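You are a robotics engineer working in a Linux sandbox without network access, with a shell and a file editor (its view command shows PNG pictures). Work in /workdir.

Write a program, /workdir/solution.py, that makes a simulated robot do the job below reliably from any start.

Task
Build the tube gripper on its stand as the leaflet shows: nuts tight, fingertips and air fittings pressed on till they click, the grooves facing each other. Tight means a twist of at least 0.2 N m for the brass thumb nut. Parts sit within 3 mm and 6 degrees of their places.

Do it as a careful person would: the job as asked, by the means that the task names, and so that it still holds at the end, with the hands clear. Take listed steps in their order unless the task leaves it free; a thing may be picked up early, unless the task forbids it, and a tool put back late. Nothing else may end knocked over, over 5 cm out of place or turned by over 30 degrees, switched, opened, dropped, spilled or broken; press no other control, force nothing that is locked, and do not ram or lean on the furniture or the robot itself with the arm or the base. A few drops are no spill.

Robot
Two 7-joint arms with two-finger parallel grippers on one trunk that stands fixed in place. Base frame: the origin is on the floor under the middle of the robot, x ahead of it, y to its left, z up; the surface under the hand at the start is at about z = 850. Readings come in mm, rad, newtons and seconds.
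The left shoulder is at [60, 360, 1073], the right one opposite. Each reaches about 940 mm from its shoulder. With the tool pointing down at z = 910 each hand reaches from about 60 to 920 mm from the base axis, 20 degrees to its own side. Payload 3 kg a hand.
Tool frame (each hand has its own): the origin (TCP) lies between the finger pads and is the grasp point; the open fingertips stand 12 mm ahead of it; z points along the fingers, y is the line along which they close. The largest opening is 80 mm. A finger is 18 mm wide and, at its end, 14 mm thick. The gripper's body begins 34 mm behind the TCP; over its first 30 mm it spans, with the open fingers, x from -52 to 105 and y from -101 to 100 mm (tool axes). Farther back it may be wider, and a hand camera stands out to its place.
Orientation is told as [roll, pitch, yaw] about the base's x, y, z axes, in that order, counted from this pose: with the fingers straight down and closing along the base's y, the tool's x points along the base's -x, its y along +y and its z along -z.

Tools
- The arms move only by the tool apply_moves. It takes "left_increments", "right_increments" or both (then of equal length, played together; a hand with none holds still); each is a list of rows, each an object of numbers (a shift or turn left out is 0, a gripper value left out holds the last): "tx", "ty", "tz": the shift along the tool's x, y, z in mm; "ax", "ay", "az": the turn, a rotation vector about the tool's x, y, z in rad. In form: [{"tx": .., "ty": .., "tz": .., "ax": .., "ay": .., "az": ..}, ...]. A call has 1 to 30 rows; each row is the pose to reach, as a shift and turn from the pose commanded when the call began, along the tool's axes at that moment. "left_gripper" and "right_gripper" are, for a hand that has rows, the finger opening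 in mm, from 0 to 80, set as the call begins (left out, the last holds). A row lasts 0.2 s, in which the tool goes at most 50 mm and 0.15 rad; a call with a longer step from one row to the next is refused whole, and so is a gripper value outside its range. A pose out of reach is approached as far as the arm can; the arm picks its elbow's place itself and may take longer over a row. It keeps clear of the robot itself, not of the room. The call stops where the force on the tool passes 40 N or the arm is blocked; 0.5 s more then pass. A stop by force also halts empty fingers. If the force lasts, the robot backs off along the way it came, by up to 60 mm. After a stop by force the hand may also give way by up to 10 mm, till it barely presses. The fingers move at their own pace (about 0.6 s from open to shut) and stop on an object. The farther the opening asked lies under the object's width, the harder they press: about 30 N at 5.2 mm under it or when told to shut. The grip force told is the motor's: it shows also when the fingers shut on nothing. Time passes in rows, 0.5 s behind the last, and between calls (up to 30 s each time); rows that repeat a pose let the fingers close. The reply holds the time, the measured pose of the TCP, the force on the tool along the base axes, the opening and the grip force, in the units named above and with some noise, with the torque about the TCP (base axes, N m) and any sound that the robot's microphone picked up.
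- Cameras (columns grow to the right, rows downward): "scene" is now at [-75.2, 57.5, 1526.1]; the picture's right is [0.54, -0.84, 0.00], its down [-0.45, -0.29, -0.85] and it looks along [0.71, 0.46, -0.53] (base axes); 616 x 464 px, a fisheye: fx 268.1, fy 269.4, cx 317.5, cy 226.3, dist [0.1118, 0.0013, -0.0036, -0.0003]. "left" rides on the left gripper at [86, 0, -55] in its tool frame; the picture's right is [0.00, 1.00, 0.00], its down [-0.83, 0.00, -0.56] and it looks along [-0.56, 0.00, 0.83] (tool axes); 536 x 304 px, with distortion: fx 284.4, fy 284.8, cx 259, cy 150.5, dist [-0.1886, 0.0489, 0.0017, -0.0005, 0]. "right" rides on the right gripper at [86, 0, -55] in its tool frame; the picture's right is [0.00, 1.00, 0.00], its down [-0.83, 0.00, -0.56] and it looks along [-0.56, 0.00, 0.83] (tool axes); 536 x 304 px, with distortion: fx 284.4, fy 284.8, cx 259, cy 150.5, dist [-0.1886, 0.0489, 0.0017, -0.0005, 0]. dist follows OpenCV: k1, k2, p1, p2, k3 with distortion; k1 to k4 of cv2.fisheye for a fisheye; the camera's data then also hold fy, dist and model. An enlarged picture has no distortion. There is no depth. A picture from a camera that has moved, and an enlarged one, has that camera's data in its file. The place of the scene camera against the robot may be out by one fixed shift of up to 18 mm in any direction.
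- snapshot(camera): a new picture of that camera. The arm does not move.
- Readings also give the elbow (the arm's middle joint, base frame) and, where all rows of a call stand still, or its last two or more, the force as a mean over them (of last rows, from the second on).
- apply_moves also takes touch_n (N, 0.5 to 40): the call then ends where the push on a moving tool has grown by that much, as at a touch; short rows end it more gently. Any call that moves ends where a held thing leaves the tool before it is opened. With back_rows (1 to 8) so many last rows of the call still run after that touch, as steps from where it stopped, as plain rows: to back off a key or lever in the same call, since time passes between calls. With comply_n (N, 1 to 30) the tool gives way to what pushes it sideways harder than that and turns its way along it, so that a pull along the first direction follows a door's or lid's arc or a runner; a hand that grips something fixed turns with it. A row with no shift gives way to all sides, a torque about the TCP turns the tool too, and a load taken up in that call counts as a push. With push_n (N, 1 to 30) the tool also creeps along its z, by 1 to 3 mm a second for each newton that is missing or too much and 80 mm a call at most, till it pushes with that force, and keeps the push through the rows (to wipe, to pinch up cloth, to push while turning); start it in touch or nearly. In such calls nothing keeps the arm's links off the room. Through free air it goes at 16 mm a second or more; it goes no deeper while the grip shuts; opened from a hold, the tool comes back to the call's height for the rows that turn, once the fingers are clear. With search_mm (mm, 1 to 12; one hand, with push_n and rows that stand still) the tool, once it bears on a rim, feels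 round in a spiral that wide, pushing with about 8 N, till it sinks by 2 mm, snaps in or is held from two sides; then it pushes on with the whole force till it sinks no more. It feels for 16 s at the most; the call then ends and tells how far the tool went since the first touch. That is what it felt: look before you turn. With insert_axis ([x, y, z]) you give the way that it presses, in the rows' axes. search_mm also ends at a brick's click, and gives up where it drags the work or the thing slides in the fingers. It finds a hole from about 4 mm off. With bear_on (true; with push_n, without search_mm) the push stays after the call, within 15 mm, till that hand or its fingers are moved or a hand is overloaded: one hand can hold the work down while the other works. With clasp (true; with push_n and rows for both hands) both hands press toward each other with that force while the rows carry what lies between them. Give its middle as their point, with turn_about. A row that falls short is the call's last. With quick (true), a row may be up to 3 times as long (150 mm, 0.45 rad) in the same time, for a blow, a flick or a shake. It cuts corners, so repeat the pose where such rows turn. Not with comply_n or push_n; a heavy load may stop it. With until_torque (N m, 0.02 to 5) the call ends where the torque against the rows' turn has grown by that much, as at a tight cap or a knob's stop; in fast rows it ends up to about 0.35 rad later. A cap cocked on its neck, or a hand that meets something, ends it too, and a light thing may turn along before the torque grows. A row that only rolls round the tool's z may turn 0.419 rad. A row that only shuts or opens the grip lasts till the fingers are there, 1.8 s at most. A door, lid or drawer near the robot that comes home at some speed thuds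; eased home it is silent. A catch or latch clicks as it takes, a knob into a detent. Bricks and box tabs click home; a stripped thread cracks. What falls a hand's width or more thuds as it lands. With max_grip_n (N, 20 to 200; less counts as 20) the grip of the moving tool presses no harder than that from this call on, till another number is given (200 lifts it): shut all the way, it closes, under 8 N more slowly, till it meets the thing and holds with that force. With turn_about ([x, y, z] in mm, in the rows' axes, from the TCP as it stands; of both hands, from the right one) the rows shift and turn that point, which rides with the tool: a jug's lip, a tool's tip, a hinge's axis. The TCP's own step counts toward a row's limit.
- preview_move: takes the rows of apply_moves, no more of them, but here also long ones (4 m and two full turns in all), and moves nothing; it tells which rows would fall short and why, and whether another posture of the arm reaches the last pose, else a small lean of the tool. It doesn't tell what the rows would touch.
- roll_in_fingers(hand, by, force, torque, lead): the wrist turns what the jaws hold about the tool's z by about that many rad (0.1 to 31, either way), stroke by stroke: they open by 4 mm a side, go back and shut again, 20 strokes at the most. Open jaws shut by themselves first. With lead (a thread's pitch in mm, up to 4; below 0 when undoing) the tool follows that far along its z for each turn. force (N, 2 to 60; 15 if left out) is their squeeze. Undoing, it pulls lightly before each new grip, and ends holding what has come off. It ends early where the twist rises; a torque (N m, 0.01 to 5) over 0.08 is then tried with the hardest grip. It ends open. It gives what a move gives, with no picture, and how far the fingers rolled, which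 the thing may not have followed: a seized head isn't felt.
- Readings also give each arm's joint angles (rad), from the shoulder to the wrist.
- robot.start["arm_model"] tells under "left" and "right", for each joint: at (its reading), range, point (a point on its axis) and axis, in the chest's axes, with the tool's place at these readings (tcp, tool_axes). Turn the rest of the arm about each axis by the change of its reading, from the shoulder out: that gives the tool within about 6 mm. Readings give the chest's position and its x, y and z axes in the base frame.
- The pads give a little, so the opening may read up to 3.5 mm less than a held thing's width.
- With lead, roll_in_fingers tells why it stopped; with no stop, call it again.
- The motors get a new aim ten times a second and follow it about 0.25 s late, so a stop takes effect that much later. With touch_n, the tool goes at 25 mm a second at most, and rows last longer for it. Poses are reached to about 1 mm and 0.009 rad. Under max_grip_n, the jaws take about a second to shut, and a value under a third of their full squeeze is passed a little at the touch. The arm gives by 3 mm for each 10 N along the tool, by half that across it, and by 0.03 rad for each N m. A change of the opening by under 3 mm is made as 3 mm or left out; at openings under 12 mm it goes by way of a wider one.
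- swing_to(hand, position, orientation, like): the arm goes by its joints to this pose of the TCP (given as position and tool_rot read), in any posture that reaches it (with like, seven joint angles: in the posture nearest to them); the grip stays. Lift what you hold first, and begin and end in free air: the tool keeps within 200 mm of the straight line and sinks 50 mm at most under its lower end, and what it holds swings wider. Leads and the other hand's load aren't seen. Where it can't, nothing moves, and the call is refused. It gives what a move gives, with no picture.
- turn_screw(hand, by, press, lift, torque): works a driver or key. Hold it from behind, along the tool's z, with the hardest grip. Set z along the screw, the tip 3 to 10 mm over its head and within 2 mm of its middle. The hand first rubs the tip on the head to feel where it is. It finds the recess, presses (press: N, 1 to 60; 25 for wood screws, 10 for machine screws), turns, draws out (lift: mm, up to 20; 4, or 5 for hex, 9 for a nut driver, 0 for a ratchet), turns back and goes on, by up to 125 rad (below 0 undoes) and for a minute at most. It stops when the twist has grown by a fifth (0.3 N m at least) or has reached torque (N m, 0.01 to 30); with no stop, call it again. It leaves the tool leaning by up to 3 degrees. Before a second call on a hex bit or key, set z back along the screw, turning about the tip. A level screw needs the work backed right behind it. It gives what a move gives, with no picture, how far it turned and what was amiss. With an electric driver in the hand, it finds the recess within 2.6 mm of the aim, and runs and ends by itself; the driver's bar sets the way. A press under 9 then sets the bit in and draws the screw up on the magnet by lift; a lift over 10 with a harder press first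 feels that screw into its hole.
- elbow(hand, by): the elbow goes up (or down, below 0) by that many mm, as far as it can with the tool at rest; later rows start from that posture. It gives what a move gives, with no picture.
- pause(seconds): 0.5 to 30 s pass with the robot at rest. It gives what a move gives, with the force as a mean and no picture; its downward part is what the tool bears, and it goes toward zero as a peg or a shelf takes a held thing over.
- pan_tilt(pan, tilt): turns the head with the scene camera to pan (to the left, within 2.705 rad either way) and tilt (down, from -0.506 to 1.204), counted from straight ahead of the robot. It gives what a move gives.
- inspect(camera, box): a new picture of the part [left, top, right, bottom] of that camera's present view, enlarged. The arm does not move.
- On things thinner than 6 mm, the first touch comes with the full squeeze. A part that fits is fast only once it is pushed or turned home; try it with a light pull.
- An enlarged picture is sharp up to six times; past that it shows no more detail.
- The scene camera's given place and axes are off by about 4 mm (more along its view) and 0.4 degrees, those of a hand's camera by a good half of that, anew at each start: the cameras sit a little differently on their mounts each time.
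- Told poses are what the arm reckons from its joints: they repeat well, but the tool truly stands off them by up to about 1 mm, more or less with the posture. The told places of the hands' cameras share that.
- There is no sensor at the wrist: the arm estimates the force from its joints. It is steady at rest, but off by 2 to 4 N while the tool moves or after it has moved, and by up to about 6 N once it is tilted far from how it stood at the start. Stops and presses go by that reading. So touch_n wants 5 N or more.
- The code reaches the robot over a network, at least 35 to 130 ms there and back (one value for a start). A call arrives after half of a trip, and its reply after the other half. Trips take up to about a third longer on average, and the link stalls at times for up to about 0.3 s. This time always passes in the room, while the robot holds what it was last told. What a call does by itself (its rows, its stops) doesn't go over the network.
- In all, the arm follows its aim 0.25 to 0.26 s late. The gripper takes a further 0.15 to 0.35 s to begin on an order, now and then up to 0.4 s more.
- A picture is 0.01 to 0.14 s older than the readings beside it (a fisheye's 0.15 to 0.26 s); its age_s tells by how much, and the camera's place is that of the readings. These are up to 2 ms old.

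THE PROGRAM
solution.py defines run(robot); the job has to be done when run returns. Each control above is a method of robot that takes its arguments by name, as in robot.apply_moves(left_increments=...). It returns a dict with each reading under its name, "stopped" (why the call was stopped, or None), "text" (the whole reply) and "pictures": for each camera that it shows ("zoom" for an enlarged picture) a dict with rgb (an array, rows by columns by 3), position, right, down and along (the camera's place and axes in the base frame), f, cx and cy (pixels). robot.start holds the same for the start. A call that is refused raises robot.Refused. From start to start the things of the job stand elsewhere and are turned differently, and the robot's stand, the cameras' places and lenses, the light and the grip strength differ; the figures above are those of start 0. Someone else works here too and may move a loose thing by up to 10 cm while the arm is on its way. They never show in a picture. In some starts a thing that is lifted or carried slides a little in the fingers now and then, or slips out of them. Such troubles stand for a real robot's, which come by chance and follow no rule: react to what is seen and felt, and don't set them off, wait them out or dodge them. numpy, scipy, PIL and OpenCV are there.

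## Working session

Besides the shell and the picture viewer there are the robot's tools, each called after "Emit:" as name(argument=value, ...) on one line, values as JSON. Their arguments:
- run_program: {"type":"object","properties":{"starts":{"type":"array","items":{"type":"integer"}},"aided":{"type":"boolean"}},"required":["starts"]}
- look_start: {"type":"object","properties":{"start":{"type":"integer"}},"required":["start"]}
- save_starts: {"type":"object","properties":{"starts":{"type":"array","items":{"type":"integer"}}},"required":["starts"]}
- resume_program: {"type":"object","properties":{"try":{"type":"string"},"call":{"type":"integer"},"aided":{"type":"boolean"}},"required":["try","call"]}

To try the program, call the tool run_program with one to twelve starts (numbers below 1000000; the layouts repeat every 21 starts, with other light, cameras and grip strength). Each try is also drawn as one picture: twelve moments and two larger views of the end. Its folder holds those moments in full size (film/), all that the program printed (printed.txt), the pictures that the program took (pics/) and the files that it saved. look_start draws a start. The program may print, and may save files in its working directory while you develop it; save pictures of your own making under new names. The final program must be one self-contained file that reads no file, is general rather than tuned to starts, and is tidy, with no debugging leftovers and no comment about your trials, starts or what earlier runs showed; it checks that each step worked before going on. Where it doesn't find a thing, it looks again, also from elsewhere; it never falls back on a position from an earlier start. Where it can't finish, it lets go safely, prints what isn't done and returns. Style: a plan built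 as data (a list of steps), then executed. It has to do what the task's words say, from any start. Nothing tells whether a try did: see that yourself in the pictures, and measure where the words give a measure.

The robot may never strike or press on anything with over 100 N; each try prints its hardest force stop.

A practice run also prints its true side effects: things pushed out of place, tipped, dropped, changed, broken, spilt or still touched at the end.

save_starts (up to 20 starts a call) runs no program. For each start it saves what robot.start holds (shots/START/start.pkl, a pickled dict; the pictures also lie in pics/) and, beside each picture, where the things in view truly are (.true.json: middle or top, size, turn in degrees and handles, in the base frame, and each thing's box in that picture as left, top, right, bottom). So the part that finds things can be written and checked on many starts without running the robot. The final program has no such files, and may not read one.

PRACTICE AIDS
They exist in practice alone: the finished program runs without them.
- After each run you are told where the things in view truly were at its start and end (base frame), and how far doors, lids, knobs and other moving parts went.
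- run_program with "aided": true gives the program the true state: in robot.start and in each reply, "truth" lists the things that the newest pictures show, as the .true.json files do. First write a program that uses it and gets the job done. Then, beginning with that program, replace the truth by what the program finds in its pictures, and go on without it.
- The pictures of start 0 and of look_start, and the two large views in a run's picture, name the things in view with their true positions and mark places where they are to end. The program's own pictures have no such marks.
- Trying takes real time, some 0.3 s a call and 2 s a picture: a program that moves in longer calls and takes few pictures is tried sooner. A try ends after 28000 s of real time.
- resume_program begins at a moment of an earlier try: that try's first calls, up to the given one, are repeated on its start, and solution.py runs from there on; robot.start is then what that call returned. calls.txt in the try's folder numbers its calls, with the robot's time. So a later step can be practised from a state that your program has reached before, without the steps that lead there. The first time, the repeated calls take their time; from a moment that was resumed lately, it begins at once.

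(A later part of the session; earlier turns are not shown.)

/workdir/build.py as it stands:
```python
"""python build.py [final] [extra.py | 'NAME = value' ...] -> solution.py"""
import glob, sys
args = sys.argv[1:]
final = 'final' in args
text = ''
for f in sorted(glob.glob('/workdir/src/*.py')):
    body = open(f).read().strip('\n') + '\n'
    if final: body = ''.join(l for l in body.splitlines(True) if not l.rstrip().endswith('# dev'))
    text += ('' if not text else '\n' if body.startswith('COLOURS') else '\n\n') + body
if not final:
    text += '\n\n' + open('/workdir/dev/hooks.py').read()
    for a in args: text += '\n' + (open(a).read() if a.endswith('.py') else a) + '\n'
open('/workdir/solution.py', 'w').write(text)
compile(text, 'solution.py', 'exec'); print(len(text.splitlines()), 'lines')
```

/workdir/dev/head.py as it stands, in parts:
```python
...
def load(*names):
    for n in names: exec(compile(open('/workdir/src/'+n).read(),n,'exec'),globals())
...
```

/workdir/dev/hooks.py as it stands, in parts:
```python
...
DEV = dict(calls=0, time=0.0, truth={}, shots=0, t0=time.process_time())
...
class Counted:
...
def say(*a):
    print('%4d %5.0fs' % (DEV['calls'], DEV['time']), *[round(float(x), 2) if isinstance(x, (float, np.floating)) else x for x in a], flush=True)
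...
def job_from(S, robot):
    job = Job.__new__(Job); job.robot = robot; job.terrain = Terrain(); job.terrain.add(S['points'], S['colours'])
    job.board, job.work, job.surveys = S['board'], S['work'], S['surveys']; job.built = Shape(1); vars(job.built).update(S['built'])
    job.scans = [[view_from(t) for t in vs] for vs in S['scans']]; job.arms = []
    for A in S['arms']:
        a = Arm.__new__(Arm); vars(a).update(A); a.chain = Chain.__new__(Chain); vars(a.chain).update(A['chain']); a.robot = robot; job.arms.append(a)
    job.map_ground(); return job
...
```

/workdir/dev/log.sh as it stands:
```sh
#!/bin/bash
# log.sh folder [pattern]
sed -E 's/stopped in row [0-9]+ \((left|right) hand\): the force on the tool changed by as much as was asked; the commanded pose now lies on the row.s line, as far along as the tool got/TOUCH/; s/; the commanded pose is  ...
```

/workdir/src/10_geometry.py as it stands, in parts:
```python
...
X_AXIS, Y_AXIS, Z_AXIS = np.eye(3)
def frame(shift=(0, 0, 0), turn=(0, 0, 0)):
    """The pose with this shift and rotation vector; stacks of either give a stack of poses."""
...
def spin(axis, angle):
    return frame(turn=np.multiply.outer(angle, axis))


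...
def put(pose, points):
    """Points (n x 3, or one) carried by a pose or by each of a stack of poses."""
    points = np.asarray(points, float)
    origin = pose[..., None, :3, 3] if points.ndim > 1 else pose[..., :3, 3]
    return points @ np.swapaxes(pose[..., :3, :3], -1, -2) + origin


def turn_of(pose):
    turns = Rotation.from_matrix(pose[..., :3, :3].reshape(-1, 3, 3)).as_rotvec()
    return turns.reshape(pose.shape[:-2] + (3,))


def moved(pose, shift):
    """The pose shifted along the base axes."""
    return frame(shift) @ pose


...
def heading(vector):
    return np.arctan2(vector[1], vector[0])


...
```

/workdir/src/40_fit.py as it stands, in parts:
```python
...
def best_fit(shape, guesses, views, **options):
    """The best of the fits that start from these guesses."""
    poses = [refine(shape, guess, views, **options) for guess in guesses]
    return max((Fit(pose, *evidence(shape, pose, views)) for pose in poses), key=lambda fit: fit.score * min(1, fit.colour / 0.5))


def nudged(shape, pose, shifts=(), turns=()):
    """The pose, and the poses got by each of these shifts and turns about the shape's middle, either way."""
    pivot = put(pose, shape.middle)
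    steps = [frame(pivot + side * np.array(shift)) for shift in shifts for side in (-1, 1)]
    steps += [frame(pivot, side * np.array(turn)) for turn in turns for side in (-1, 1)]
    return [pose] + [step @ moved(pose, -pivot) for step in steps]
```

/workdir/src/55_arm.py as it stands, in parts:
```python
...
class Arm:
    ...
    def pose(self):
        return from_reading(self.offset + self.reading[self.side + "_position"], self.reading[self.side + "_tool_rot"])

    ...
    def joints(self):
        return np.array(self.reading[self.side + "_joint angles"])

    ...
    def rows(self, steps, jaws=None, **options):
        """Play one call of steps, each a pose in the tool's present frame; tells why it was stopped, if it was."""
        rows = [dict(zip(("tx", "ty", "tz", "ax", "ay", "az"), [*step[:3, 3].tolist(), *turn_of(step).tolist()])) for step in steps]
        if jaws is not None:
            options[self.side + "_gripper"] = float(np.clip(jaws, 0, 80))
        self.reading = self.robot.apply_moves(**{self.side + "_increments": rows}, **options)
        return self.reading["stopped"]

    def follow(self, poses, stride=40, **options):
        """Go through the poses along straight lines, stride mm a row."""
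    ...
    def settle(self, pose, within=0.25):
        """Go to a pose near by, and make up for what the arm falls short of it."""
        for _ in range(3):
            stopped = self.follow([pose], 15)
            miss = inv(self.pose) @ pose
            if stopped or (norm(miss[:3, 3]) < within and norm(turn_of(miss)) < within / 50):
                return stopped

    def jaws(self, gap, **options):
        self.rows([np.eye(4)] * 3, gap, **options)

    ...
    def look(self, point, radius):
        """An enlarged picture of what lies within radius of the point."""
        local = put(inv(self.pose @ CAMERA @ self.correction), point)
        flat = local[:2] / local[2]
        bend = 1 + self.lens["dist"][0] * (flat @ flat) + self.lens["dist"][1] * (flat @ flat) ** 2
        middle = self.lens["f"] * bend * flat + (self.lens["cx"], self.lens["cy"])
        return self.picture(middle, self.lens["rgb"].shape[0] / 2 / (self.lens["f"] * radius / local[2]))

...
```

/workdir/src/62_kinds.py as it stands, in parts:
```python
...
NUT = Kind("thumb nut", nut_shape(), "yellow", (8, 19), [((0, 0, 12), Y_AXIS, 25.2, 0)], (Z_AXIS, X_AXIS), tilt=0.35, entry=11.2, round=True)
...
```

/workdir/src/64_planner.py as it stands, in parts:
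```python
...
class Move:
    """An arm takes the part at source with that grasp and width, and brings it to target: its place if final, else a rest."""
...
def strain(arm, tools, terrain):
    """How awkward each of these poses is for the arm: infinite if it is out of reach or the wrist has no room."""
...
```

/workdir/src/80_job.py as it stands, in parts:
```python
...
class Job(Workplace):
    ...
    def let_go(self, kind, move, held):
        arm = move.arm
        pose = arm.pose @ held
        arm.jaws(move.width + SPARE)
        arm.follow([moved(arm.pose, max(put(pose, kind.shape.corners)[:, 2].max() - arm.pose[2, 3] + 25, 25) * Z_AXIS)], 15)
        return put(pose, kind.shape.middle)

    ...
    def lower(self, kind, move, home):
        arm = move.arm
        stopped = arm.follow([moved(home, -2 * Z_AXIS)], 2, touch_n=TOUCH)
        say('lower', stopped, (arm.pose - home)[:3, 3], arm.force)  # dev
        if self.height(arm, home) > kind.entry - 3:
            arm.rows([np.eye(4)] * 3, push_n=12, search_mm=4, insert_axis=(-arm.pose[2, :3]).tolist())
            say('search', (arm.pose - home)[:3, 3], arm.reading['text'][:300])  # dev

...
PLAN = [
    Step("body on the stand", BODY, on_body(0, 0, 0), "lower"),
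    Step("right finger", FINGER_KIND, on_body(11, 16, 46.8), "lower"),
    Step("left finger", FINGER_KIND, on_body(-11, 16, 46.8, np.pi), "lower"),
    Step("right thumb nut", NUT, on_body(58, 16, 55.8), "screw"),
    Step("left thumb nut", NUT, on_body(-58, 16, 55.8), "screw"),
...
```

```bash
cd /workdir && ls runs | tail -30; ls runs/013_start2 runs/013_start2/state; ls start0/pics pics | head -30; cat start0/pics/000_scene.true.json 2>/dev/null | head -c 1500; ls shots | head -30; dev/log.sh 013_start2 | tail -30; tail -20 runs/013_start2/calls.txt | cut -c1-200
```

```text
002_start1
003_start4
004_start4
005_start4
006_start4
007_start13
007_start18
007_start7
007_start9
008_start0
008_start1
008_start10
008_start11
008_start12
008_start15
008_start16
008_start17
008_start2
008_start5
008_start6
008_start8
009_start6
010_start0
011_start0
012_start0
013_start2
013_start3
runs/013_start2:
calls.txt
film
film.png
fits
pics
printed.txt
solution.py
state
terrain_0074.png

runs/013_start2/state:
0084_step.pkl
0113_over.pkl
0116_step.pkl
0142_over.pkl
0145_step.pkl
0170_over.pkl
0173_step.pkl
0203_over.pkl
pics:

start0/pics:
000_left.json
000_left.png
000_right.json
000_right.png
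000_scene.json
000_scene.png
0
1
10
11
12
13
14
15
16
17
18
19
2
3
4
5
6
7
8
9
 114 144s lower None [-0.5 0.23 0.52] [-1.3 -0.3 -0.6]
 116 147s ===== right finger
 116 147s likely finger [(0.86, [607.0, 345.0]), (0.65, [592.0, 280.0]), (0.36, [554.0, 137.0]), (0.36, [996.0, 366.0])]
 125 162s examine left finger 0.68 score 96 at [605.8 344.7 887.1] up [-0. 0. 1.] low 860.0
 125 162s move left final width 18 tcp in part [5. 0. 32.] pick [0. 59.] put [-0. -93.] to [687. 131. 921.] up [0. 0. 1.] cpu 22 mem 162
 128 171s pregrasp finger 0.73 score 58 at [605.8 344.2 885.1] up [-0.01 0. 1. ] low 857.8 d [-0. -0.52 0. ] [-0.3 0.2 0.1] deg
 133 179s descent None [-0.25 0.33 0.18] gap 17.6 18
 137 187s work 0.71 score 300 at [674.6 142.3 899.6] up [0. -0. 1.] low 858.7 d [-0.28 -0.58 -0. ] [-0. 0. 0.2] deg
 139 188s in hand finger 0.70 score 43 at [685.8 102.7 978.4] up [0.01 0. 1. ] low 951.2 d [0. -0.28 0.08] [-0.5 0.1 0.1] deg
 143 195s lower TOUCH [0.27 0.98 1.19] [0.6 1.7 1. ]
 145 198s ===== left finger
 145 198s likely finger [(0.73, [593.0, 282.0]), (0.36, [554.0, 137.0]), (0.36, [996.0, 366.0]), (0.34, [661.0, 201.0])]
 154 213s examine left finger 0.77 score 121 at [592.5 282.3 886.8] up [0. -0. 1.] low 859.7
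 154 213s move left final width 18 tcp in part [5. 0. 32.] pick [-0. -31.] put [0. 87.] to [688. 153. 921.] up [-0. 0. 1.] cpu 28 mem 164
 156 219s pregrasp finger 0.76 score 63 at [592.6 282. 885.1] up [0. -0. 1.] low 857.9 d [0.11 -0.23 -0. ] [0. -0.3 -0.4] deg
 161 226s descent None [0.07 -1.04 0.61] gap 17.6 18
 165 234s work 0.72 score 270 at [675.5 143.7 917. ] up [-0. -0. 1.] low 858.7 d [0.88 1.37 0.01] [0.1 0. -0.2] deg
 167 236s in hand finger 0.77 score 52 at [689.6 181.9 978.8] up [0. -0. 1.] low 951.8 d [-0.09 0.4 0.25] [0.3 0. -0. ] deg
 171 242s lower TOUCH [-0.25 -0.17 1.39] [-0.3 -0.1 1.4]
 173 246s ===== right thumb nut
 173 246s likely thumb nut [(0.69, [771.0, -50.0]), (0.38, [626.0, -254.0]), (0.19, [626.0, 458.0]), (0.18, [548.0, 13.0])]
 185 269s CROSS None [-0.03 1.02 0.84 1.02 -0.79 1.29 -2.18] [0.38 0.86 0.05 1.05 -0.11 1.16 -2.42]
 186 269s examine right thumb nut 0.75 score 49 at [768.4 -46.4 867.2] up [-0. 0. 1.] low 859.2
 186 269s move right final width 25.2 tcp in part [-0. 0. 18.] pick [-0. 30.] put [0. 42.] to [685. 85. 930.] up [-0. 0. 1.] cpu 31 mem 168
 189 277s pregrasp thumb nut 0.71 score 42 at [769.6 -45.7 866. ] up [0. 0. 1.] low 858.0 d [1.2 0.7 0. ] [0.1 -0.1 -0. ] deg
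 194 283s descent None [0.27 -0.02 -0.21] gap 24.6 25.2
 198 289s work 0.64 score 314 at [675.8 143.8 917.1] up [-0. -0. 1.] low 858.6 d [0.34 0.17 0.03] [0.1 0.1 0.4] deg
 200 291s in hand thumb nut 0.80 score 54 col 0.85 at [685. 84.7 960.6] up [-0.01 0. 1. ] low 952.5 d [-0.26 -0.61 1.08] [-0.5 0.6 -0. ] deg
 204 296s lower TOUCH [-0.36 0.33 7.44] [0.9 -0.9 0.4]
Not done: left thumb nut, right fingertip, left fingertip, right air fitting, left air fitting, right jaw sensor, left jaw sensor
187 275.3 s apply_moves
188 276.8 s apply_moves
189 276.9 s inspect
190 277.9 s apply_moves
191 279.0 s apply_moves
192 280.0 s apply_moves
193 281.6 s apply_moves
194 283.3 s apply_moves
195 285.1 s apply_moves
196 288.0 s apply_moves
197 289.2 s apply_moves
198 289.3 s inspect
199 290.6 s apply_moves
200 290.7 s inspect
201 291.8 s apply_moves
202 292.8 s apply_moves
203 293.9 s apply_moves
204 296.0 s apply_moves
205 297.6 s apply_moves
206 298.8 s apply_moves
```

View /workdir/start0/pics/000_scene.png

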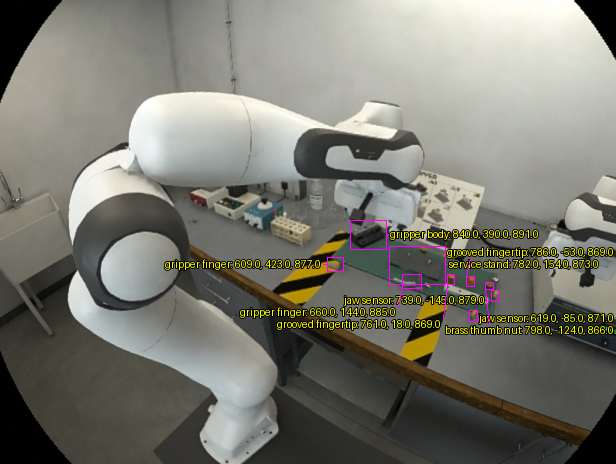

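```bash
cd /workdir && cat > dev/rs.py <<'EOF'
def resume(robot, path):
    robot = Counted(robot)
    what, a, S = pickle.load(open(path, 'rb'))
    DEV['calls'] = int(os.path.basename(path)[:4])
    job = job_from(S, robot)
    for arm in job.arms: arm.reading = robot.start
    if what == 'over':
        i, m, held, home = a
        m['arm'] = job.arms[m['arm']]
        return robot, job, PLAN[i], Move(**m), held, home
    return robot, job, a
def brief(r):
    return ' | '.join(l for l in r['text'].split('\n') if not any(k in l for k in ('joint angles', 'elbow', 'chest', 'head pan', 'left_' if SIDE == 'right' else 'right_')))
SIDE = 'right'
EOF
cat > /tmp/x1.py <<'EOF'
def run(robot):
    robot, job, step, move, held, home = resume(robot, '/workdir/runs/013_start2/state/0203_over.pkl')
    arm = move.arm
    job.lower(step.kind, move, home)
    def rep(t): say(t, (arm.pose - home)[:3, 3], np.degrees(heading(-arm.pose[:3, 0])), arm.joints[6]); print('   ', brief(arm.reading))
    rep('start')
    arm.reading = robot.roll_in_fingers(hand=arm.side, by=1.0, force=15, torque=0.35, lead=1.0); rep('roll1')
    arm.reading = robot.roll_in_fingers(hand=arm.side, by=6.28, force=15, torque=0.35, lead=1.0); rep('roll2')
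    for k in range(3):
        v = arm.look(put(move.target, (0, 0, 10)), 35); cv2.imwrite('n%d.png' % k, v.image[::-1, ::-1, ::-1])
        fit = best_fit(NUT.shape, nudged(NUT.shape, moved(move.target, 4 * Z_AXIS), [3 * Z_AXIS]), [v], slack=(0.1, 0.1, 4, .01, .01, .01)); say('nut at', (fit.pose - move.target)[:3, 3], fit.share)
        arm.reading = robot.roll_in_fingers(hand=arm.side, by=12.56, force=15, torque=0.35, lead=1.0); rep('roll3')
EOF
python build.py dev/rs.py /tmp/x1.py
```

```text
1516 lines
```

Emit:
resume_program(try="013_start2", call=203)

```text
start 2: the program ran to its end; ended at 374 s after 9 calls; force stops 0; side effects: none; picture: runs/014_start2/film.png
truly, at the start (base frame, mm): service stand middle [676.0, 143.0, 873.0], turned -93.0 degrees; gripper body middle [747.0, 385.0, 891.0], turned 73.0 degrees; gripper finger middle [607.0, 344.0, 885.0], turned 59.0 degrees; jaw sensor middle [547.0, 27.0, 879.0], turned -43.0 degrees; gripper finger middle [593.0, 281.0, 885.0], turned -31.0 degrees; jaw sensor middle [621.0, -252.0, 871.0], turned 56.0 degrees; grooved fingertip middle [684.0, -13.0, 869.0], turned 35.0 degrees; brass thumb nut middle [769.0, -47.0, 866.0], turned 77.0 degrees; air fitting middle [558.0, 109.0, 865.0], turned 161.0 degrees; grooved fingertip middle [641.0, -105.0, 869.0], turned 54.0 degrees; brass thumb nut middle [787.0, 146.0, 866.0], turned 4.0 degrees; air fitting middle [577.0, -174.0, 857.0], turned -107.0 degrees; blank tube middle [571.0, 576.0, 905.0], turned -90.0 degrees; gripper kit board middle [668.0, 143.0, 860.0], turned -93.0 degrees; sample tube middle [571.0, 628.0, 905.0], turned -90.0 degrees; glass test tube middle [597.0, 627.0, 905.0], turned -90.0 degrees
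truly, at the end (base frame, mm): service stand middle [676.0, 143.0, 873.0], turned -93.0 degrees; gripper body middle [672.0, 144.0, 908.0], turned -93.0 degrees; gripper finger middle [686.0, 104.0, 949.0], turned -91.0 degrees; jaw sensor middle [547.0, 27.0, 879.0], turned -43.0 degrees; gripper finger middle [690.0, 181.0, 949.0], turned 87.0 degrees; grooved fingertip middle [683.0, -13.0, 869.0], turned 35.0 degrees; brass thumb nut middle [685.0, 85.0, 943.0], turned 161.0 degrees; air fitting middle [559.0, 111.0, 865.0], turned 74.0 degrees; grooved fingertip middle [641.0, -105.0, 869.0], turned 54.0 degrees; brass thumb nut middle [787.0, 146.0, 866.0], turned 4.0 degrees; gripper kit board middle [668.0, 143.0, 860.0], turned -93.0 degrees; gripper leaflet middle [933.0, 161.0, 983.0], turned -89.0 degrees; blank tube middle [571.0, 576.0, 905.0], turned -90.0 degrees; sample tube middle [571.0, 628.0, 905.0], turned -90.0 degrees; glass test tube middle [597.0, 627.0, 905.0], turned -90.0 degrees; cream tube rack middle [585.0, 640.0, 881.0], turned -90.0 degrees
s start [-0.36  0.13  7.34] 42.51 0.09
    time: 296.0 | right_position: [685.5, 85.1, 954.0] | right_tool_rot: [0.002, -0.012, 0.742] | right_wrist_force: [0.7, -1.1, 0.5] | right_torque: [0.17, -0.06, 0.31] | right_finger_gap: 24.6 | right_grasp_force: 33.5 | right joints allow a turn about the tool's z of: [2.094, -3.84] | stopped in row 7 (right hand): the force on the tool changed by as much as was asked; the commanded pose now lies on the row's line, as far along as the tool got
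 205   302s roll1 [-0.16 -0.37  7.24] -14.73 0.98
    time: 302.1 | right_position: [685.7, 84.6, 953.9] | right_tool_rot: [0.012, -0.007, -0.257] | right_wrist_force: [0.1, -0.2, -0.3] | right_mean force: [0.22, -1.02, -0.12] | right_torque: [0.12, -0.28, 0.02] | right_finger_gap: 38.7 | right_grasp_force: 0.1 | fingers rolled: 0.995 | strokes: 1
 206   330s roll2 [-1.16 -0.67 10.94] -14.9 0.94
    time: 330.1 | right_position: [684.7, 84.3, 957.6] | right_tool_rot: [0.008, -0.014, -0.26] | right_wrist_force: [-0.7, -0.8, -0.9] | right_mean force: [-0.51, -0.77, -1.6] | right_torque: [0.09, -0.09, -0.12] | right_finger_gap: 38.7 | right_grasp_force: 0.0 | fingers rolled: 6.283 | strokes: 3
 207   330s nut at [-0.01 -0.07  5.87] 0.7
 208   370s roll3 [ 3.29 -2.59 17.11] -28.71 1.14
    time: 369.6 | right_position: [689.3, 82.6, 964.0] | right_tool_rot: [0.026, -0.024, -0.501] | right_wrist_force: [-0.2, -0.8, -0.2] | right_mean force: [-0.18, -0.77, -0.25] | right_torque: [0.17, -0.17, 0.06] | right_finger_gap: 0.0 | right_grasp_force: 4.5 | fingers rolled: 4.014 | strokes: 2 | stopped: the grip shut on nothing
 209   370s nut at [-0.02 -0.02  5.5 ] 0.72
 210   372s roll3 [ 3.32 -2.42 17.3 ] -28.71 1.14
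    time: 371.9 | right_position: [689.3, 82.6, 964.0] | right_tool_rot: [0.026, -0.024, -0.501] | right_wrist_force: [-0.2, -0.8, -0.3] | right_mean force: [-0.23, -0.78, -0.26] | right_torque: [0.17, -0.18, 0.07] | right_finger_gap: 0.0 | right_grasp_force: 4.0 | fingers rolled: 0.0 | strokes: 0 | stopped: the jaws are shut, and hold nothing
 211   372s nut at [-0.01 -0.01  5.42] 0.71
 212   374s roll3 [ 3.32 -2.32 17.4 ] -28.71 1.14
    time: 374.1 | right_position: [689.3, 82.6, 964.1] | right_tool_rot: [0.026, -0.024, -0.501] | right_wrist_force: [-0.3, -0.8, -0.2] | right_mean force: [-0.25, -0.79, -0.25] | right_torque: [0.17, -0.17, 0.06] | right_finger_gap: 0.0 | right_grasp_force: 4.2 | fingers rolled: 0.0 | strokes: 0 | stopped: the jaws are shut, and hold nothing
```

```bash
cd /workdir && cat > /tmp/x1.py <<'EOF'
def run(robot):
    robot, job, step, move, held, home = resume(robot, '/workdir/runs/013_start2/state/0203_over.pkl')
    arm = move.arm
    job.lower(step.kind, move, home)
    job.let_go(step.kind, move, held)
    place = job.work @ step.place
    mids = np.array([place @ frame((0, 0, 20)) @ spin(Z_AXIS, a) @ spin(Y_AXIS, np.pi) for a in (0, np.pi)])
    costs = [strain(arm, m @ spin(Z_AXIS, np.linspace(-0.9, 0.9, 5)), job.terrain).max() for m in mids]
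    mid = mids[np.argmin(costs)]; say(costs)
    a, b = mid @ spin(Z_AXIS, -0.9), mid @ spin(Z_AXIS, 0.9)
    arm.follow([moved(a, 25 * Z_AXIS), a], 10)
    tq = lambda: np.array(arm.reading['right_torque'])
    for k in range(40):
        arm.jaws(0); t0 = tq(); f0 = arm.force; g = arm.gap; e0 = (arm.pose - a)[:3, 3]
        st = arm.follow([b], until_torque=0.4)
        turned = turn_of(inv(a) @ arm.pose)[2]
        say(k, 'gap', g, arm.gap, 'e', e0.round(1), (arm.pose - a)[:3, 3].round(1), 'turned', turned, 'tz', t0[2], tq()[2], 'f', f0, arm.force, st and st[:60])
        if st: print(brief(arm.reading))
        arm.jaws(33)
        arm.follow([a])
        if k % 4 == 3 or st:
            v = arm.look(put(move.target, (0, 0, 10)), 35); cv2.imwrite('n%d.png' % k, v.image[::-1, ::-1, ::-1])
            fit = best_fit(NUT.shape, nudged(NUT.shape, moved(move.target, 4 * Z_AXIS), [3 * Z_AXIS]), [v], slack=(0.1, 0.1, 4, .01, .01, .01)); say('nut at', (fit.pose - move.target)[:3, 3], fit.share)
        if st and turned < 0.3: break
EOF
python build.py dev/rs.py /tmp/x1.py
```

```text
1528 lines
```

Emit:
resume_program(try="013_start2", call=203)

```text
start 2: the program ran to its end; ended at 560 s after 107 calls; force stops 0; side effects: none; picture: runs/015_start2/film.png
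truly, at the start (base frame, mm): service stand middle [676.0, 143.0, 873.0], turned -93.0 degrees; gripper body middle [747.0, 385.0, 891.0], turned 73.0 degrees; gripper finger middle [607.0, 344.0, 885.0], turned 59.0 degrees; jaw sensor middle [547.0, 27.0, 879.0], turned -43.0 degrees; gripper finger middle [593.0, 281.0, 885.0], turned -31.0 degrees; jaw sensor middle [621.0, -252.0, 871.0], turned 56.0 degrees; grooved fingertip middle [684.0, -13.0, 869.0], turned 35.0 degrees; brass thumb nut middle [769.0, -47.0, 866.0], turned 77.0 degrees; air fitting middle [558.0, 109.0, 865.0], turned 161.0 degrees; grooved fingertip middle [641.0, -105.0, 869.0], turned 54.0 degrees; brass thumb nut middle [787.0, 146.0, 866.0], turned 4.0 degrees; air fitting middle [577.0, -174.0, 857.0], turned -107.0 degrees; blank tube middle [571.0, 576.0, 905.0], turned -90.0 degrees; gripper kit board middle [668.0, 143.0, 860.0], turned -93.0 degrees; sample tube middle [571.0, 628.0, 905.0], turned -90.0 degrees; glass test tube middle [597.0, 627.0, 905.0], turned -90.0 degrees
truly, at the end (base frame, mm): service stand middle [677.0, 144.0, 873.0], turned -93.0 degrees; gripper body middle [673.0, 143.0, 908.0], turned -93.0 degrees; gripper finger middle [687.0, 104.0, 949.0], turned -93.0 degrees; jaw sensor middle [548.0, 28.0, 879.0], turned -43.0 degrees; gripper finger middle [691.0, 182.0, 949.0], turned 87.0 degrees; grooved fingertip middle [684.0, -13.0, 869.0], turned 35.0 degrees; brass thumb nut middle [686.0, 85.0, 939.0], turned 63.0 degrees; air fitting middle [559.0, 111.0, 865.0], turned 74.0 degrees; grooved fingertip middle [642.0, -104.0, 869.0], turned 54.0 degrees; brass thumb nut middle [787.0, 147.0, 866.0], turned 4.0 degrees; gripper kit board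 middle [669.0, 144.0, 860.0], turned -93.0 degrees; gripper leaflet middle [933.0, 161.0, 983.0], turned -89.0 degrees; blank tube middle [571.0, 576.0, 905.0], turned -90.0 degrees; sample tube middle [571.0, 628.0, 905.0], turned -90.0 degrees; glass test tube middle [597.0, 627.0, 905.0], turned -90.0 degrees; cream tube rack middle [585.0, 640.0, 881.0], turned -90.0 degrees
e
 264   451s 13 gap 24.6 24.6 e [-0.1  0.3 -0.7] [ 0.4  0.4 -0.5] turned 1.8 tz 0.01 -0.05 f [-4.  -2.7  1.3] [ 0.9 -2.4 -1.7] None
 268   462s 14 gap 25.1 25.1 e [ 0.3 -0.1  0.3] [-0.2 -0.1 -0. ] turned 1.8 tz 0.08 -0.15 f [-0.2 -2.3 -1.3] [-0.2 -0.5 -1.2] None
 272   474s 15 gap 25.1 25.1 e [ 0.   0.  -0.2] [-0.3 -0.1 -0. ] turned 1.8 tz -0.07 -0.02 f [-0.6 -1.9 -1.3] [-0.6 -0.5 -2.7] None
 275   480s nut at [0.03 0.03 2.73] 0.38
 277   486s 16 gap 24.9 24.6 e [0.5 0.1 1. ] [-0.1  0.5  0.7] turned 1.8 tz -0.07 -0.11 f [-2.4 -2.4  0.2] [-0.4 -2.7  3.2] None
 281   496s 17 gap 25.1 25.1 e [-0.2 -0.5  0.5] [-0.4  0.1  0.4] turned 1.8 tz -0.04 0.01 f [ 0.8 -1.2 -1.1] [-4.  -4.1  2.5] None
 285   507s 18 gap 24.6 24.6 e [ 0.7 -0.1 -0.6] [-0.7  0.3 -0.9] turned 1.8 tz -0.01 -0.03 f [-0.6 -2.1 -0.5] [-4.  -4.3 -0.4] None
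 289   518s 19 gap 25.1 25.1 e [0.5 0.2 0.8] [-0.4  0.2  0.4] turned 1.8 tz 0.07 0.11 f [-0.8 -2.3 -1.2] [-2.4 -1.8  2.2] None
 292   524s nut at [0.01 0.   1.5 ] 0.37
 294   530s 20 gap 24.6 24.6 e [ 0.6 -0.8 -0.6] [-0.4 -0.3 -0.7] turned 1.8 tz -0.05 0.11 f [-0.1 -0.6  0.2] [-3.3 -6.9  0.9] None
 298   539s 21 gap 25.1 24.6 e [0.6 0.2 1. ] [0.4 0.2 1. ] turned 0.47 tz -0.07 -0.16 f [-3.  -4.1  0.2] [ 0.7 -1.3  0.1] stopped in row 5 (right hand): the torque grew by the amount
time: 539.2 | right_position: [686.8, 85.2, 950.6] | right_tool_rot: [0.0, 0.0, 1.957] | right_wrist_force: [0.7, -1.3, 0.1] | right_torque: [0.21, -0.34, -0.16] | right_finger_gap: 24.6 | right_grasp_force: 33.5 | right joints allow a turn about the tool's z of: [3.491, -2.618] | stopped in row 5 (right hand): the torque grew by the amount asked; the commanded pose is now the measured one
 301   542s nut at [0.02 0.02 1.22] 0.39
 303   550s 22 gap 24.6 25.1 e [ 0.1  0.4 -0.5] [-0.1  0.1 -0.2] turned 1.79 tz -0.02 0.02 f [-0.3 -1.6 -0.1] [-2.5 -0.7 -1. ] None
 307   557s 23 gap 24.6 24.6 e [-0.1 -0.  -0.2] [-0.3 -0.  -0.1] turned 0.05 tz -0.14 0.05 f [-0.2 -2.2  0.1] [-1.4 -2.   0.1] stopped in row 2 (right hand): the torque grew by the amount
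time: 557.1 | right_position: [685.9, 84.7, 949.7] | right_tool_rot: [0.0, -0.003, 2.379] | right_wrist_force: [-1.4, -2.0, 0.1] | right_torque: [0.4, -0.15, 0.05] | right_finger_gap: 24.6 | right_grasp_force: 33.6 | right joints allow a turn about the tool's z of: [3.84, -2.094] | stopped in row 2 (right hand): the torque grew by the amount asked; the commanded pose is now the measured one
 310   560s nut at [0.06 0.05 1.35] 0.62
```

```bash
cd /workdir && dev/log.sh 015_start2 | grep -v '^time' | head -40; python dev/mont.py 2>&1 | head -5; cat dev/mont.py; ls runs/015_start2
```

```text
 204 296s lower TOUCH [-0.36 0.13 7.34] [0.9 -0.9 0.4]
 206 299s [np.float64(inf), np.float64(0.17799807785410007)]
 209 309s 0 gap 25.1 24.9 e [0.6 -0.1 0.4] [-0.1 0.2 0.2] turned 1.8 tz 0.07 0.22 f [-0.3 -0.4 0.1] [0.2 -1.6 -1. ] None
 213 320s 1 gap 25.3 25.3 e [-0.1 -0. -0.5] [-0.1 -0.1 -0.3] turned 1.8 tz 0.03 -0.07 f [-1.5 -2.3 -0.8] [-1.4 -1.5 -2.7] None
 217 331s 2 gap 24.6 24.6 e [-0.5 0.2 0.3] [0.5 0.1 -0.2] turned 1.8 tz 0.07 -0.01 f [-1. -2.4 -1.5] [0.6 -0.6 -0.6] None
 221 341s 3 gap 25.3 25.3 e [0.1 -0.7 0.3] [-0.5 0.1 -0.1] turned 1.8 tz 0.08 -0.05 f [-1.6 -0.9 -0.9] [-0.4 -1.2 -0.8] None
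 224 346s nut at [0.05 0.04 6.34] 0.68
 226 352s 4 gap 24.9 24.9 e [-0.8 0.5 -0.8] [0.2 -0.2 -1.3] turned 1.8 tz 0.02 0.08 f [-1. -3.3 0.1] [-3.5 -2.6 -0.8] None
 230 363s 5 gap 25.3 25.3 e [-0.3 -0.2 0.1] [0. 0. -0.2] turned 1.81 tz 0.01 -0.09 f [-1.4 -3.1 0. ] [-3.4 -3.8 -0.1] None
 234 374s 6 gap 25.1 25.1 e [-0.2 0. 0.3] [-0.1 0.2 0. ] turned 1.8 tz -0.08 0.09 f [-1.5 -2. -0.8] [-3.8 -1.8 1. ] None
 238 384s 7 gap 25.3 25.3 e [0.6 -0.5 -0.3] [-0.2 -0.7 -0.2] turned 1.8 tz 0.11 -0.12 f [-1.4 -2.4 -1.7] [-4.4 -3. -0.4] None
 241 390s nut at [0.05 0.04 4.97] 0.55
 243 396s 8 gap 25.1 25.1 e [-0. 0.6 1.3] [-0. 0.7 1. ] turned 1.8 tz -0.02 -0.03 f [-1.9 -4.3 0.9] [-2.2 -1. 2.5] None
 247 406s 9 gap 25.1 24.9 e [-0.1 0.2 0.1] [-0.6 0.2 -0.2] turned 1.8 tz 0.21 0.13 f [-0.6 -1.1 0.3] [0.9 -1.8 1.5] None
 251 416s 10 gap 25.3 25.3 e [0.9 -0.5 0.3] [-1. -0.1 0.2] turned 1.8 tz -0.05 -0.08 f [-0.5 -0.9 -0.1] [-3.5 -6.7 0.1] None
 255 428s 11 gap 24.9 24.9 e [0.7 -0. -0.2] [-0. 0.2 -0.5] turned 1.8 tz -0.1 0.11 f [-2.1 -3.8 0.9] [-2.5 -5.6 -0.1] None
 258 434s nut at [0. -0. 3.45] 0.42
 260 439s 12 gap 25.3 25.3 e [0.7 -0.3 0.8] [-0.6 -0.5 0.5] turned 1.79 tz -0.01 0.12 f [-2.4 -2.1 -0.7] [-3.3 -3.8 1. ] None
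 264 451s 13 gap 24.6 24.6 e [-0.1 0.3 -0.7] [0.4 0.4 -0.5] turned 1.8 tz 0.01 -0.05 f [-4. -2.7 1.3] [0.9 -2.4 -1.7] None
 268 462s 14 gap 25.1 25.1 e [0.3 -0.1 0.3] [-0.2 -0.1 -0. ] turned 1.8 tz 0.08 -0.15 f [-0.2 -2.3 -1.3] [-0.2 -0.5 -1.2] None
 272 474s 15 gap 25.1 25.1 e [0. 0. -0.2] [-0.3 -0.1 -0. ] turned 1.8 tz -0.07 -0.02 f [-0.6 -1.9 -1.3] [-0.6 -0.5 -2.7] None
 275 480s nut at [0.03 0.03 2.73] 0.38
 277 486s 16 gap 24.9 24.6 e [0.5 0.1 1. ] [-0.1 0.5 0.7] turned 1.8 tz -0.07 -0.11 f [-2.4 -2.4 0.2] [-0.4 -2.7 3.2] None
 281 496s 17 gap 25.1 25.1 e [-0.2 -0.5 0.5] [-0.4 0.1 0.4] turned 1.8 tz -0.04 0.01 f [0.8 -1.2 -1.1] [-4. -4.1 2.5] None
 285 507s 18 gap 24.6 24.6 e [0.7 -0.1 -0.6] [-0.7 0.3 -0.9] turned 1.8 tz -0.01 -0.03 f [-0.6 -2.1 -0.5] [-4. -4.3 -0.4] None
 289 518s 19 gap 25.1 25.1 e [0.5 0.2 0.8] [-0.4 0.2 0.4] turned 1.8 tz 0.07 0.11 f [-0.8 -2.3 -1.2] [-2.4 -1.8 2.2] None
 292 524s nut at [0.01 0. 1.5 ] 0.37
 294 530s 20 gap 24.6 24.6 e [0.6 -0.8 -0.6] [-0.4 -0.3 -0.7] turned 1.8 tz -0.05 0.11 f [-0.1 -0.6 0.2] [-3.3 -6.9 0.9] None
 298 539s 21 gap 25.1 24.6 e [0.6 0.2 1. ] [0.4 0.2 1. ] turned 0.47 tz -0.07 -0.16 f [-3. -4.1 0.2] [0.7 -1.3 0.1] stopped in row 5 (right hand): the torque grew by the 
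 301 542s nut at [0.02 0.02 1.22] 0.39
 303 550s 22 gap 24.6 25.1 e [0.1 0.4 -0.5] [-0.1 0.1 -0.2] turned 1.79 tz -0.02 0.02 f [-0.3 -1.6 -0.1] [-2.5 -0.7 -1. ] None
 307 557s 23 gap 24.6 24.6 e [-0.1 -0. -0.2] [-0.3 -0. -0.1] turned 0.05 tz -0.14 0.05 f [-0.2 -2.2 0.1] [-1.4 -2. 0.1] stopped in row 2 (right hand): the torque grew by 
 310 560s nut at [0.06 0.05 1.35] 0.62
Traceback (most recent call last):
  File "/workdir/dev/mont.py", line 12, in <module>
    mont(sys.argv[5:],sys.argv[1],int(sys.argv[2]),int(sys.argv[3]),float(sys.argv[4]))
                      ~~~~~~~~^^^
IndexError: list index out of range
import sys
from PIL import Image
def mont(files,out,cols=3,rot=0,scale=1):
    ims=[Image.open(f).convert('RGB') if isinstance(f,str) else Image.fromarray(f) for f in files]
    if rot: ims=[i.rotate(rot,expand=True) for i in ims]
    w=max(i.width for i in ims);h=max(i.height for i in ims)
    W=Image.new('RGB',(w*cols,h*((len(ims)+cols-1)//cols)))
    for k,i in enumerate(ims): W.paste(i,(w*(k%cols),h*(k//cols)))
    if scale!=1: W=W.resize((int(W.width*scale),int(W.height*scale)),Image.LANCZOS)
    W.save(out)
if __name__=='__main__':
    mont(sys.argv[5:],sys.argv[1],int(sys.argv[2]),int(sys.argv[3]),float(sys.argv[4]))
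calls.txt
film
film.png
n11.png
n15.png
n19.png
n21.png
n23.png
n3.png
n7.png
pics
printed.txt
solution.py
```

```bash
cd /workdir && python dev/mont.py /tmp/m.png 3 0 1 runs/015_start2/n3.png runs/015_start2/n11.png runs/015_start2/n15.png runs/015_start2/n19.png runs/015_start2/n21.png runs/015_start2/n23.png
```

```text
(no output)
```

View /tmp/m.png

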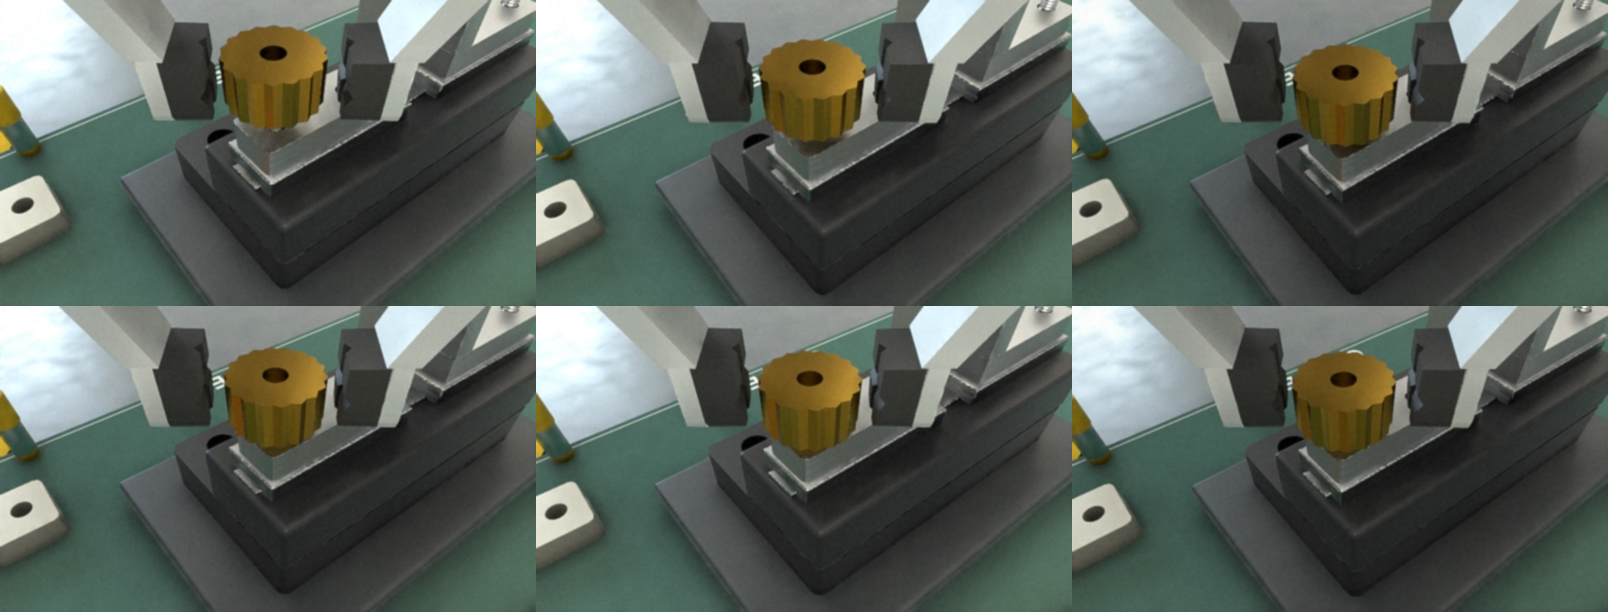

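```bash
cd /workdir && cat > /tmp/x1.py <<'EOF'
def run(robot):
    robot, job, step, move, held, home = resume(robot, '/workdir/runs/013_start2/state/0203_over.pkl')
    arm = move.arm
    job.lower(step.kind, move, home)
    job.let_go(step.kind, move, held)
    place = job.work @ step.place
    mids = np.array([place @ frame((0, 0, 20)) @ spin(Z_AXIS, a) @ spin(Y_AXIS, np.pi) for a in (0, np.pi)])
    costs = [strain(arm, m @ spin(Z_AXIS, np.linspace(-0.9, 0.9, 5)), job.terrain).max() for m in mids]
    mid = mids[np.argmin(costs)]; say(costs)
    a, b = mid @ spin(Z_AXIS, -0.9), mid @ spin(Z_AXIS, 0.9)
    arm.follow([moved(a, 25 * Z_AXIS), a], 10); arm.settle(a)
    tq = lambda: np.array(arm.reading['right_torque'])
    ang = lambda: turn_of(inv(a) @ arm.pose)[2]
    def roll(by, n, **k): return arm.rows(spin(Z_AXIS, by * np.minimum(np.arange(1, n + 2), n) / n), **k)
    def see(k):
        v = arm.look(put(move.target, (0, 0, 10)), 25); cv2.imwrite('n%d.png' % k, v.image[::-1, ::-1, ::-1])
    for k in range(23):
        arm.jaws(0); t0 = tq(); f0 = arm.force; g = arm.gap; e0 = (arm.pose - a)[:3, 3]
        st = roll(1.8, 6 if k % 2 else 12, until_torque=0.25)
        say(k, 'e', e0.round(1), (arm.pose - a)[:3, 3].round(1), 'turned', ang(), 'tz', t0[2], tq()[2], 'f', f0, arm.force, st and st[:20])
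        if st: roll(1.8 - ang(), 6)
        arm.jaws(33)
        roll(-ang(), 6)
    for k in range(5):
        see(k)
        arm.jaws(0); out = [tq()[2]]
        for j in range(18):
            roll(0.1, 1); out.append(tq()[2])
        say(k, ' '.join('%.2f' % t for t in out), 'gap', arm.gap, (arm.pose - a)[:3, 3].round(1))
        arm.jaws(33); roll(-ang(), 6)
        if min(out) < -0.5 or max(out) > 0.5: break
    see(9)
EOF
python build.py dev/rs.py /tmp/x1.py
```

```text
1536 lines
```

Emit:
resume_program(try="013_start2", call=203)

```text
start 2: the program ran to its end; ended at 615 s after 214 calls; force stops 0; side effects: none; picture: runs/016_start2/film.png
truly, at the start (base frame, mm): service stand middle [676.0, 143.0, 873.0], turned -93.0 degrees; gripper body middle [747.0, 385.0, 891.0], turned 73.0 degrees; gripper finger middle [607.0, 344.0, 885.0], turned 59.0 degrees; jaw sensor middle [547.0, 27.0, 879.0], turned -43.0 degrees; gripper finger middle [593.0, 281.0, 885.0], turned -31.0 degrees; jaw sensor middle [621.0, -252.0, 871.0], turned 56.0 degrees; grooved fingertip middle [684.0, -13.0, 869.0], turned 35.0 degrees; brass thumb nut middle [769.0, -47.0, 866.0], turned 77.0 degrees; air fitting middle [558.0, 109.0, 865.0], turned 161.0 degrees; grooved fingertip middle [641.0, -105.0, 869.0], turned 54.0 degrees; brass thumb nut middle [787.0, 146.0, 866.0], turned 4.0 degrees; air fitting middle [577.0, -174.0, 857.0], turned -107.0 degrees; blank tube middle [571.0, 576.0, 905.0], turned -90.0 degrees; gripper kit board middle [668.0, 143.0, 860.0], turned -93.0 degrees; sample tube middle [571.0, 628.0, 905.0], turned -90.0 degrees; glass test tube middle [597.0, 627.0, 905.0], turned -90.0 degrees
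truly, at the end (base frame, mm): service stand middle [677.0, 143.0, 873.0], turned -93.0 degrees; gripper body middle [673.0, 144.0, 908.0], turned -93.0 degrees; gripper finger middle [687.0, 104.0, 949.0], turned -94.0 degrees; jaw sensor middle [548.0, 27.0, 879.0], turned -43.0 degrees; gripper finger middle [692.0, 181.0, 949.0], turned 87.0 degrees; jaw sensor middle [621.0, -252.0, 871.0], turned 56.0 degrees; grooved fingertip middle [684.0, -13.0, 869.0], turned 35.0 degrees; brass thumb nut middle [686.0, 85.0, 939.0], turned 52.0 degrees; air fitting middle [559.0, 111.0, 865.0], turned 74.0 degrees; grooved fingertip middle [642.0, -105.0, 869.0], turned 54.0 degrees; brass thumb nut middle [787.0, 146.0, 866.0], turned 4.0 degrees; gripper kit board middle [669.0, 143.0, 860.0], turned -93.0 degrees; gripper leaflet middle [933.0, 161.0, 983.0], turned -89.0 degrees; blank tube middle [571.0, 576.0, 905.0], turned -90.0 degrees; sample tube middle [571.0, 628.0, 905.0], turned -90.0 degrees; glass test tube middle [597.0, 627.0, 905.0], turned -90.0 degrees
f [-0.3 -1.1 -0.9] [-2.9 -2.4 -1.9] None
 246   379s 8 e [ 0.1 -0.1 -0.2] [-0.2 -0.  -0.5] turned 1.8 tz 0.14 0.11 f [-1.1 -2.  -1. ] [-0.1 -2.  -0.4] None
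 250   386s 9 e [ 0.1 -0.3  0.3] [-0.2 -0.  -0. ] turned 1.8 tz 0.03 0.07 f [ 0.2 -1.3 -1.3] [-2.7 -3.2  0.3] None
 254   395s 10 e [0.2 0.1 0.1] [-0.2 -0.1 -0.2] turned 1.8 tz 0.03 -0.11 f [-1.2 -1.3  0.1] [-0.6 -1.4  0.3] None
 258   403s 11 e [ 0. -0. -0.] [-0.1  0.1 -0.3] turned 1.8 tz 0.04 0.02 f [-1.6 -0.7 -0.2] [-0.6 -1.9 -0.8] None
 262   411s 12 e [ 0.1  0.1 -0. ] [-0.2  0.1 -0.3] turned 1.8 tz -0.05 -0.14 f [ 0.1 -1.6  0. ] [-0.5 -0.1 -0.7] None
 266   418s 13 e [ 0.5 -0.  -0.3] [-0.1  0.1 -0.5] turned 1.8 tz -0.02 0.13 f [-0.9 -1.9  0. ] [-3.5 -2.  -0.7] None
 270   427s 14 e [ 0.1 -0.2 -0.2] [ 0.  -0.3 -0.5] turned 1.8 tz 0.05 -0.19 f [ 0.3 -0.8  0.7] [-2.5 -3.3  0.3] None
 274   434s 15 e [ 0.2 -0.  -0.3] [ 0.  -0.  -0.5] turned 1.8 tz -0.02 0.07 f [-1.3 -0.2 -0.5] [ 0.2 -1.7 -1.6] None
 278   443s 16 e [ 0.3  0.1 -0.2] [ 0.   0.2 -0.5] turned 1.8 tz 0.09 0.14 f [-1.6 -2.1 -0.5] [ 1.6 -1.  -0.1] None
 282   450s 17 e [ 0.4 -0.6 -0.1] [-0.3 -0.1 -0.4] turned 1.81 tz 0.05 0.1 f [ 0.1  0.2 -0.3] [-3.8 -2.7  2.4] None
 286   458s 18 e [ 0.  -0.3 -0.1] [-0.2 -0.2 -0.4] turned 1.8 tz 0.1 -0.09 f [-0.5 -1.2 -1.5] [-3.6 -2.6  0.3] None
 290   466s 19 e [-0.4 -0.4 -0.3] [-0.3 -0.4 -0.6] turned 1.8 tz 0.01 0.16 f [-0.3 -1.5 -1.2] [ 1.  -1.5  0.4] None
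 294   474s 20 e [ 0.  -0.8  0.4] [ 0.  -0.3  0.2] turned 1.8 tz 0.06 0.09 f [-1.6 -2.   1. ] [-3.9 -1.1 -1.3] None
 298   481s 21 e [ 0.4 -0.  -0.4] [ 0.6 -0.3 -0.5] turned 0.41 tz -0.05 -0.05 f [-0.9 -2.4 -1.5] [-0.1 -1.5  1. ] stopped in row 3 (ri
 303   490s 22 e [ 0.4 -0.5 -0.9] [-0.1 -0.3 -1. ] turned 0.09 tz 0.1 0.0 f [ 0.1 -1.3 -1.2] [-0.3 -1.2  0.2] stopped in row 3 (ri
 326   516s 0 -0.08 0.16 0.07 0.31 -0.01 0.01 0.21 0.42 0.29 0.15 0.02 -0.11 0.31 0.32 0.19 0.07 0.04 0.30 0.23 gap 25.1 [-1.4 -0.4 -1.5]
 348   540s 1 0.02 0.21 0.26 0.15 0.23 0.20 0.15 0.25 0.23 0.29 0.02 -0.02 0.41 0.43 0.20 0.11 -0.14 0.20 0.28 gap 24.9 [-0.3  0.  -1.2]
 370   564s 2 0.09 0.09 0.11 0.27 0.08 0.17 0.11 0.36 0.39 0.08 0.16 0.06 0.20 0.32 0.27 0.23 0.03 0.10 0.31 gap 24.6 [-0.7 -0.  -0.9]
 392   587s 3 -0.03 -0.02 0.27 0.27 -0.03 0.03 0.05 0.05 0.28 0.15 0.20 -0.04 0.11 0.29 0.19 0.24 0.01 0.15 0.14 gap 24.6 [-1.1 -0.6 -1.3]
 414   611s 4 0.08 0.08 0.26 0.30 0.10 0.13 -0.14 0.15 0.28 0.37 0.26 0.15 -0.05 0.14 0.23 0.09 0.06 -0.12 0.21 gap 24.6 [-0.7 -0.2 -1.1]
```

```bash
cd /workdir && dev/log.sh 016_start2 | head -20
```

```text
 204 296s lower TOUCH [-0.36 0.13 7.34] [0.9 -0.9 0.4]
 206 299s [np.float64(inf), np.float64(0.17799807785410007)]
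 212 312s 0 e [0.7 -0.7 0.3] [-0.6 -0.5 0.3] turned 1.36 tz -0.13 -0.05 f [0.2 -3.1 -1. ] [-1.2 -2.3 -1. ] stopped in row 10 (r
 217 321s 1 e [0.4 -0.1 -0.1] [0.1 -0.1 -0.4] turned 1.8 tz 0.04 -0.09 f [-0.6 -0.7 -1.4] [-0.3 -1.7 -0.9] None
 221 330s 2 e [-0.3 -0.1 0.1] [-0.1 -0. -0.2] turned 1.8 tz 0.14 -0.02 f [0.4 -1.8 -1.9] [-1.3 -2.3 -1.2] None
 225 337s 3 e [0. -0.2 0.1] [-0.3 -0.1 -0.2] turned 1.8 tz 0.0 0.07 f [-0.9 -1.1 0.1] [-0.3 -0.5 -0.3] None
 229 343s 4 e [0.2 -0.2 -0.1] [0.1 -0.1 -0.1] turned 0.19 tz -0.15 -0.12 f [-0.5 -1.6 -0.4] [0.7 -0.8 -0.6] stopped in row 3 (ri
 234 353s 5 e [0.1 -0.1 -0.4] [-0.6 -0. -0.4] turned 1.8 tz -0.02 0.04 f [-2.3 -2.2 0.4] [-0.5 -3.1 -0.3] None
 238 362s 6 e [-0.1 -0.2 0.1] [-0.5 -0.4 -0. ] turned 1.8 tz -0.02 0.02 f [-0.9 -1.5 0.2] [0.2 -0.5 -1. ] None
 242 370s 7 e [0.2 -0.3 -0.5] [-0.1 -0.4 -0.7] turned 1.8 tz 0.08 -0.07 f [-0.3 -1.1 -0.9] [-2.9 -2.4 -1.9] None
 246 379s 8 e [0.1 -0.1 -0.2] [-0.2 -0. -0.5] turned 1.8 tz 0.14 0.11 f [-1.1 -2. -1. ] [-0.1 -2. -0.4] None
 250 386s 9 e [0.1 -0.3 0.3] [-0.2 -0. -0. ] turned 1.8 tz 0.03 0.07 f [0.2 -1.3 -1.3] [-2.7 -3.2 0.3] None
 254 395s 10 e [0.2 0.1 0.1] [-0.2 -0.1 -0.2] turned 1.8 tz 0.03 -0.11 f [-1.2 -1.3 0.1] [-0.6 -1.4 0.3] None
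 258 403s 11 e [0. -0. -0.] [-0.1 0.1 -0.3] turned 1.8 tz 0.04 0.02 f [-1.6 -0.7 -0.2] [-0.6 -1.9 -0.8] None
 262 411s 12 e [0.1 0.1 -0. ] [-0.2 0.1 -0.3] turned 1.8 tz -0.05 -0.14 f [0.1 -1.6 0. ] [-0.5 -0.1 -0.7] None
 266 418s 13 e [0.5 -0. -0.3] [-0.1 0.1 -0.5] turned 1.8 tz -0.02 0.13 f [-0.9 -1.9 0. ] [-3.5 -2. -0.7] None
 270 427s 14 e [0.1 -0.2 -0.2] [0. -0.3 -0.5] turned 1.8 tz 0.05 -0.19 f [0.3 -0.8 0.7] [-2.5 -3.3 0.3] None
 274 434s 15 e [0.2 -0. -0.3] [0. -0. -0.5] turned 1.8 tz -0.02 0.07 f [-1.3 -0.2 -0.5] [0.2 -1.7 -1.6] None
 278 443s 16 e [0.3 0.1 -0.2] [0. 0.2 -0.5] turned 1.8 tz 0.09 0.14 f [-1.6 -2.1 -0.5] [1.6 -1. -0.1] None
 282 450s 17 e [0.4 -0.6 -0.1] [-0.3 -0.1 -0.4] turned 1.81 tz 0.05 0.1 f [0.1 0.2 -0.3] [-3.8 -2.7 2.4] None
```

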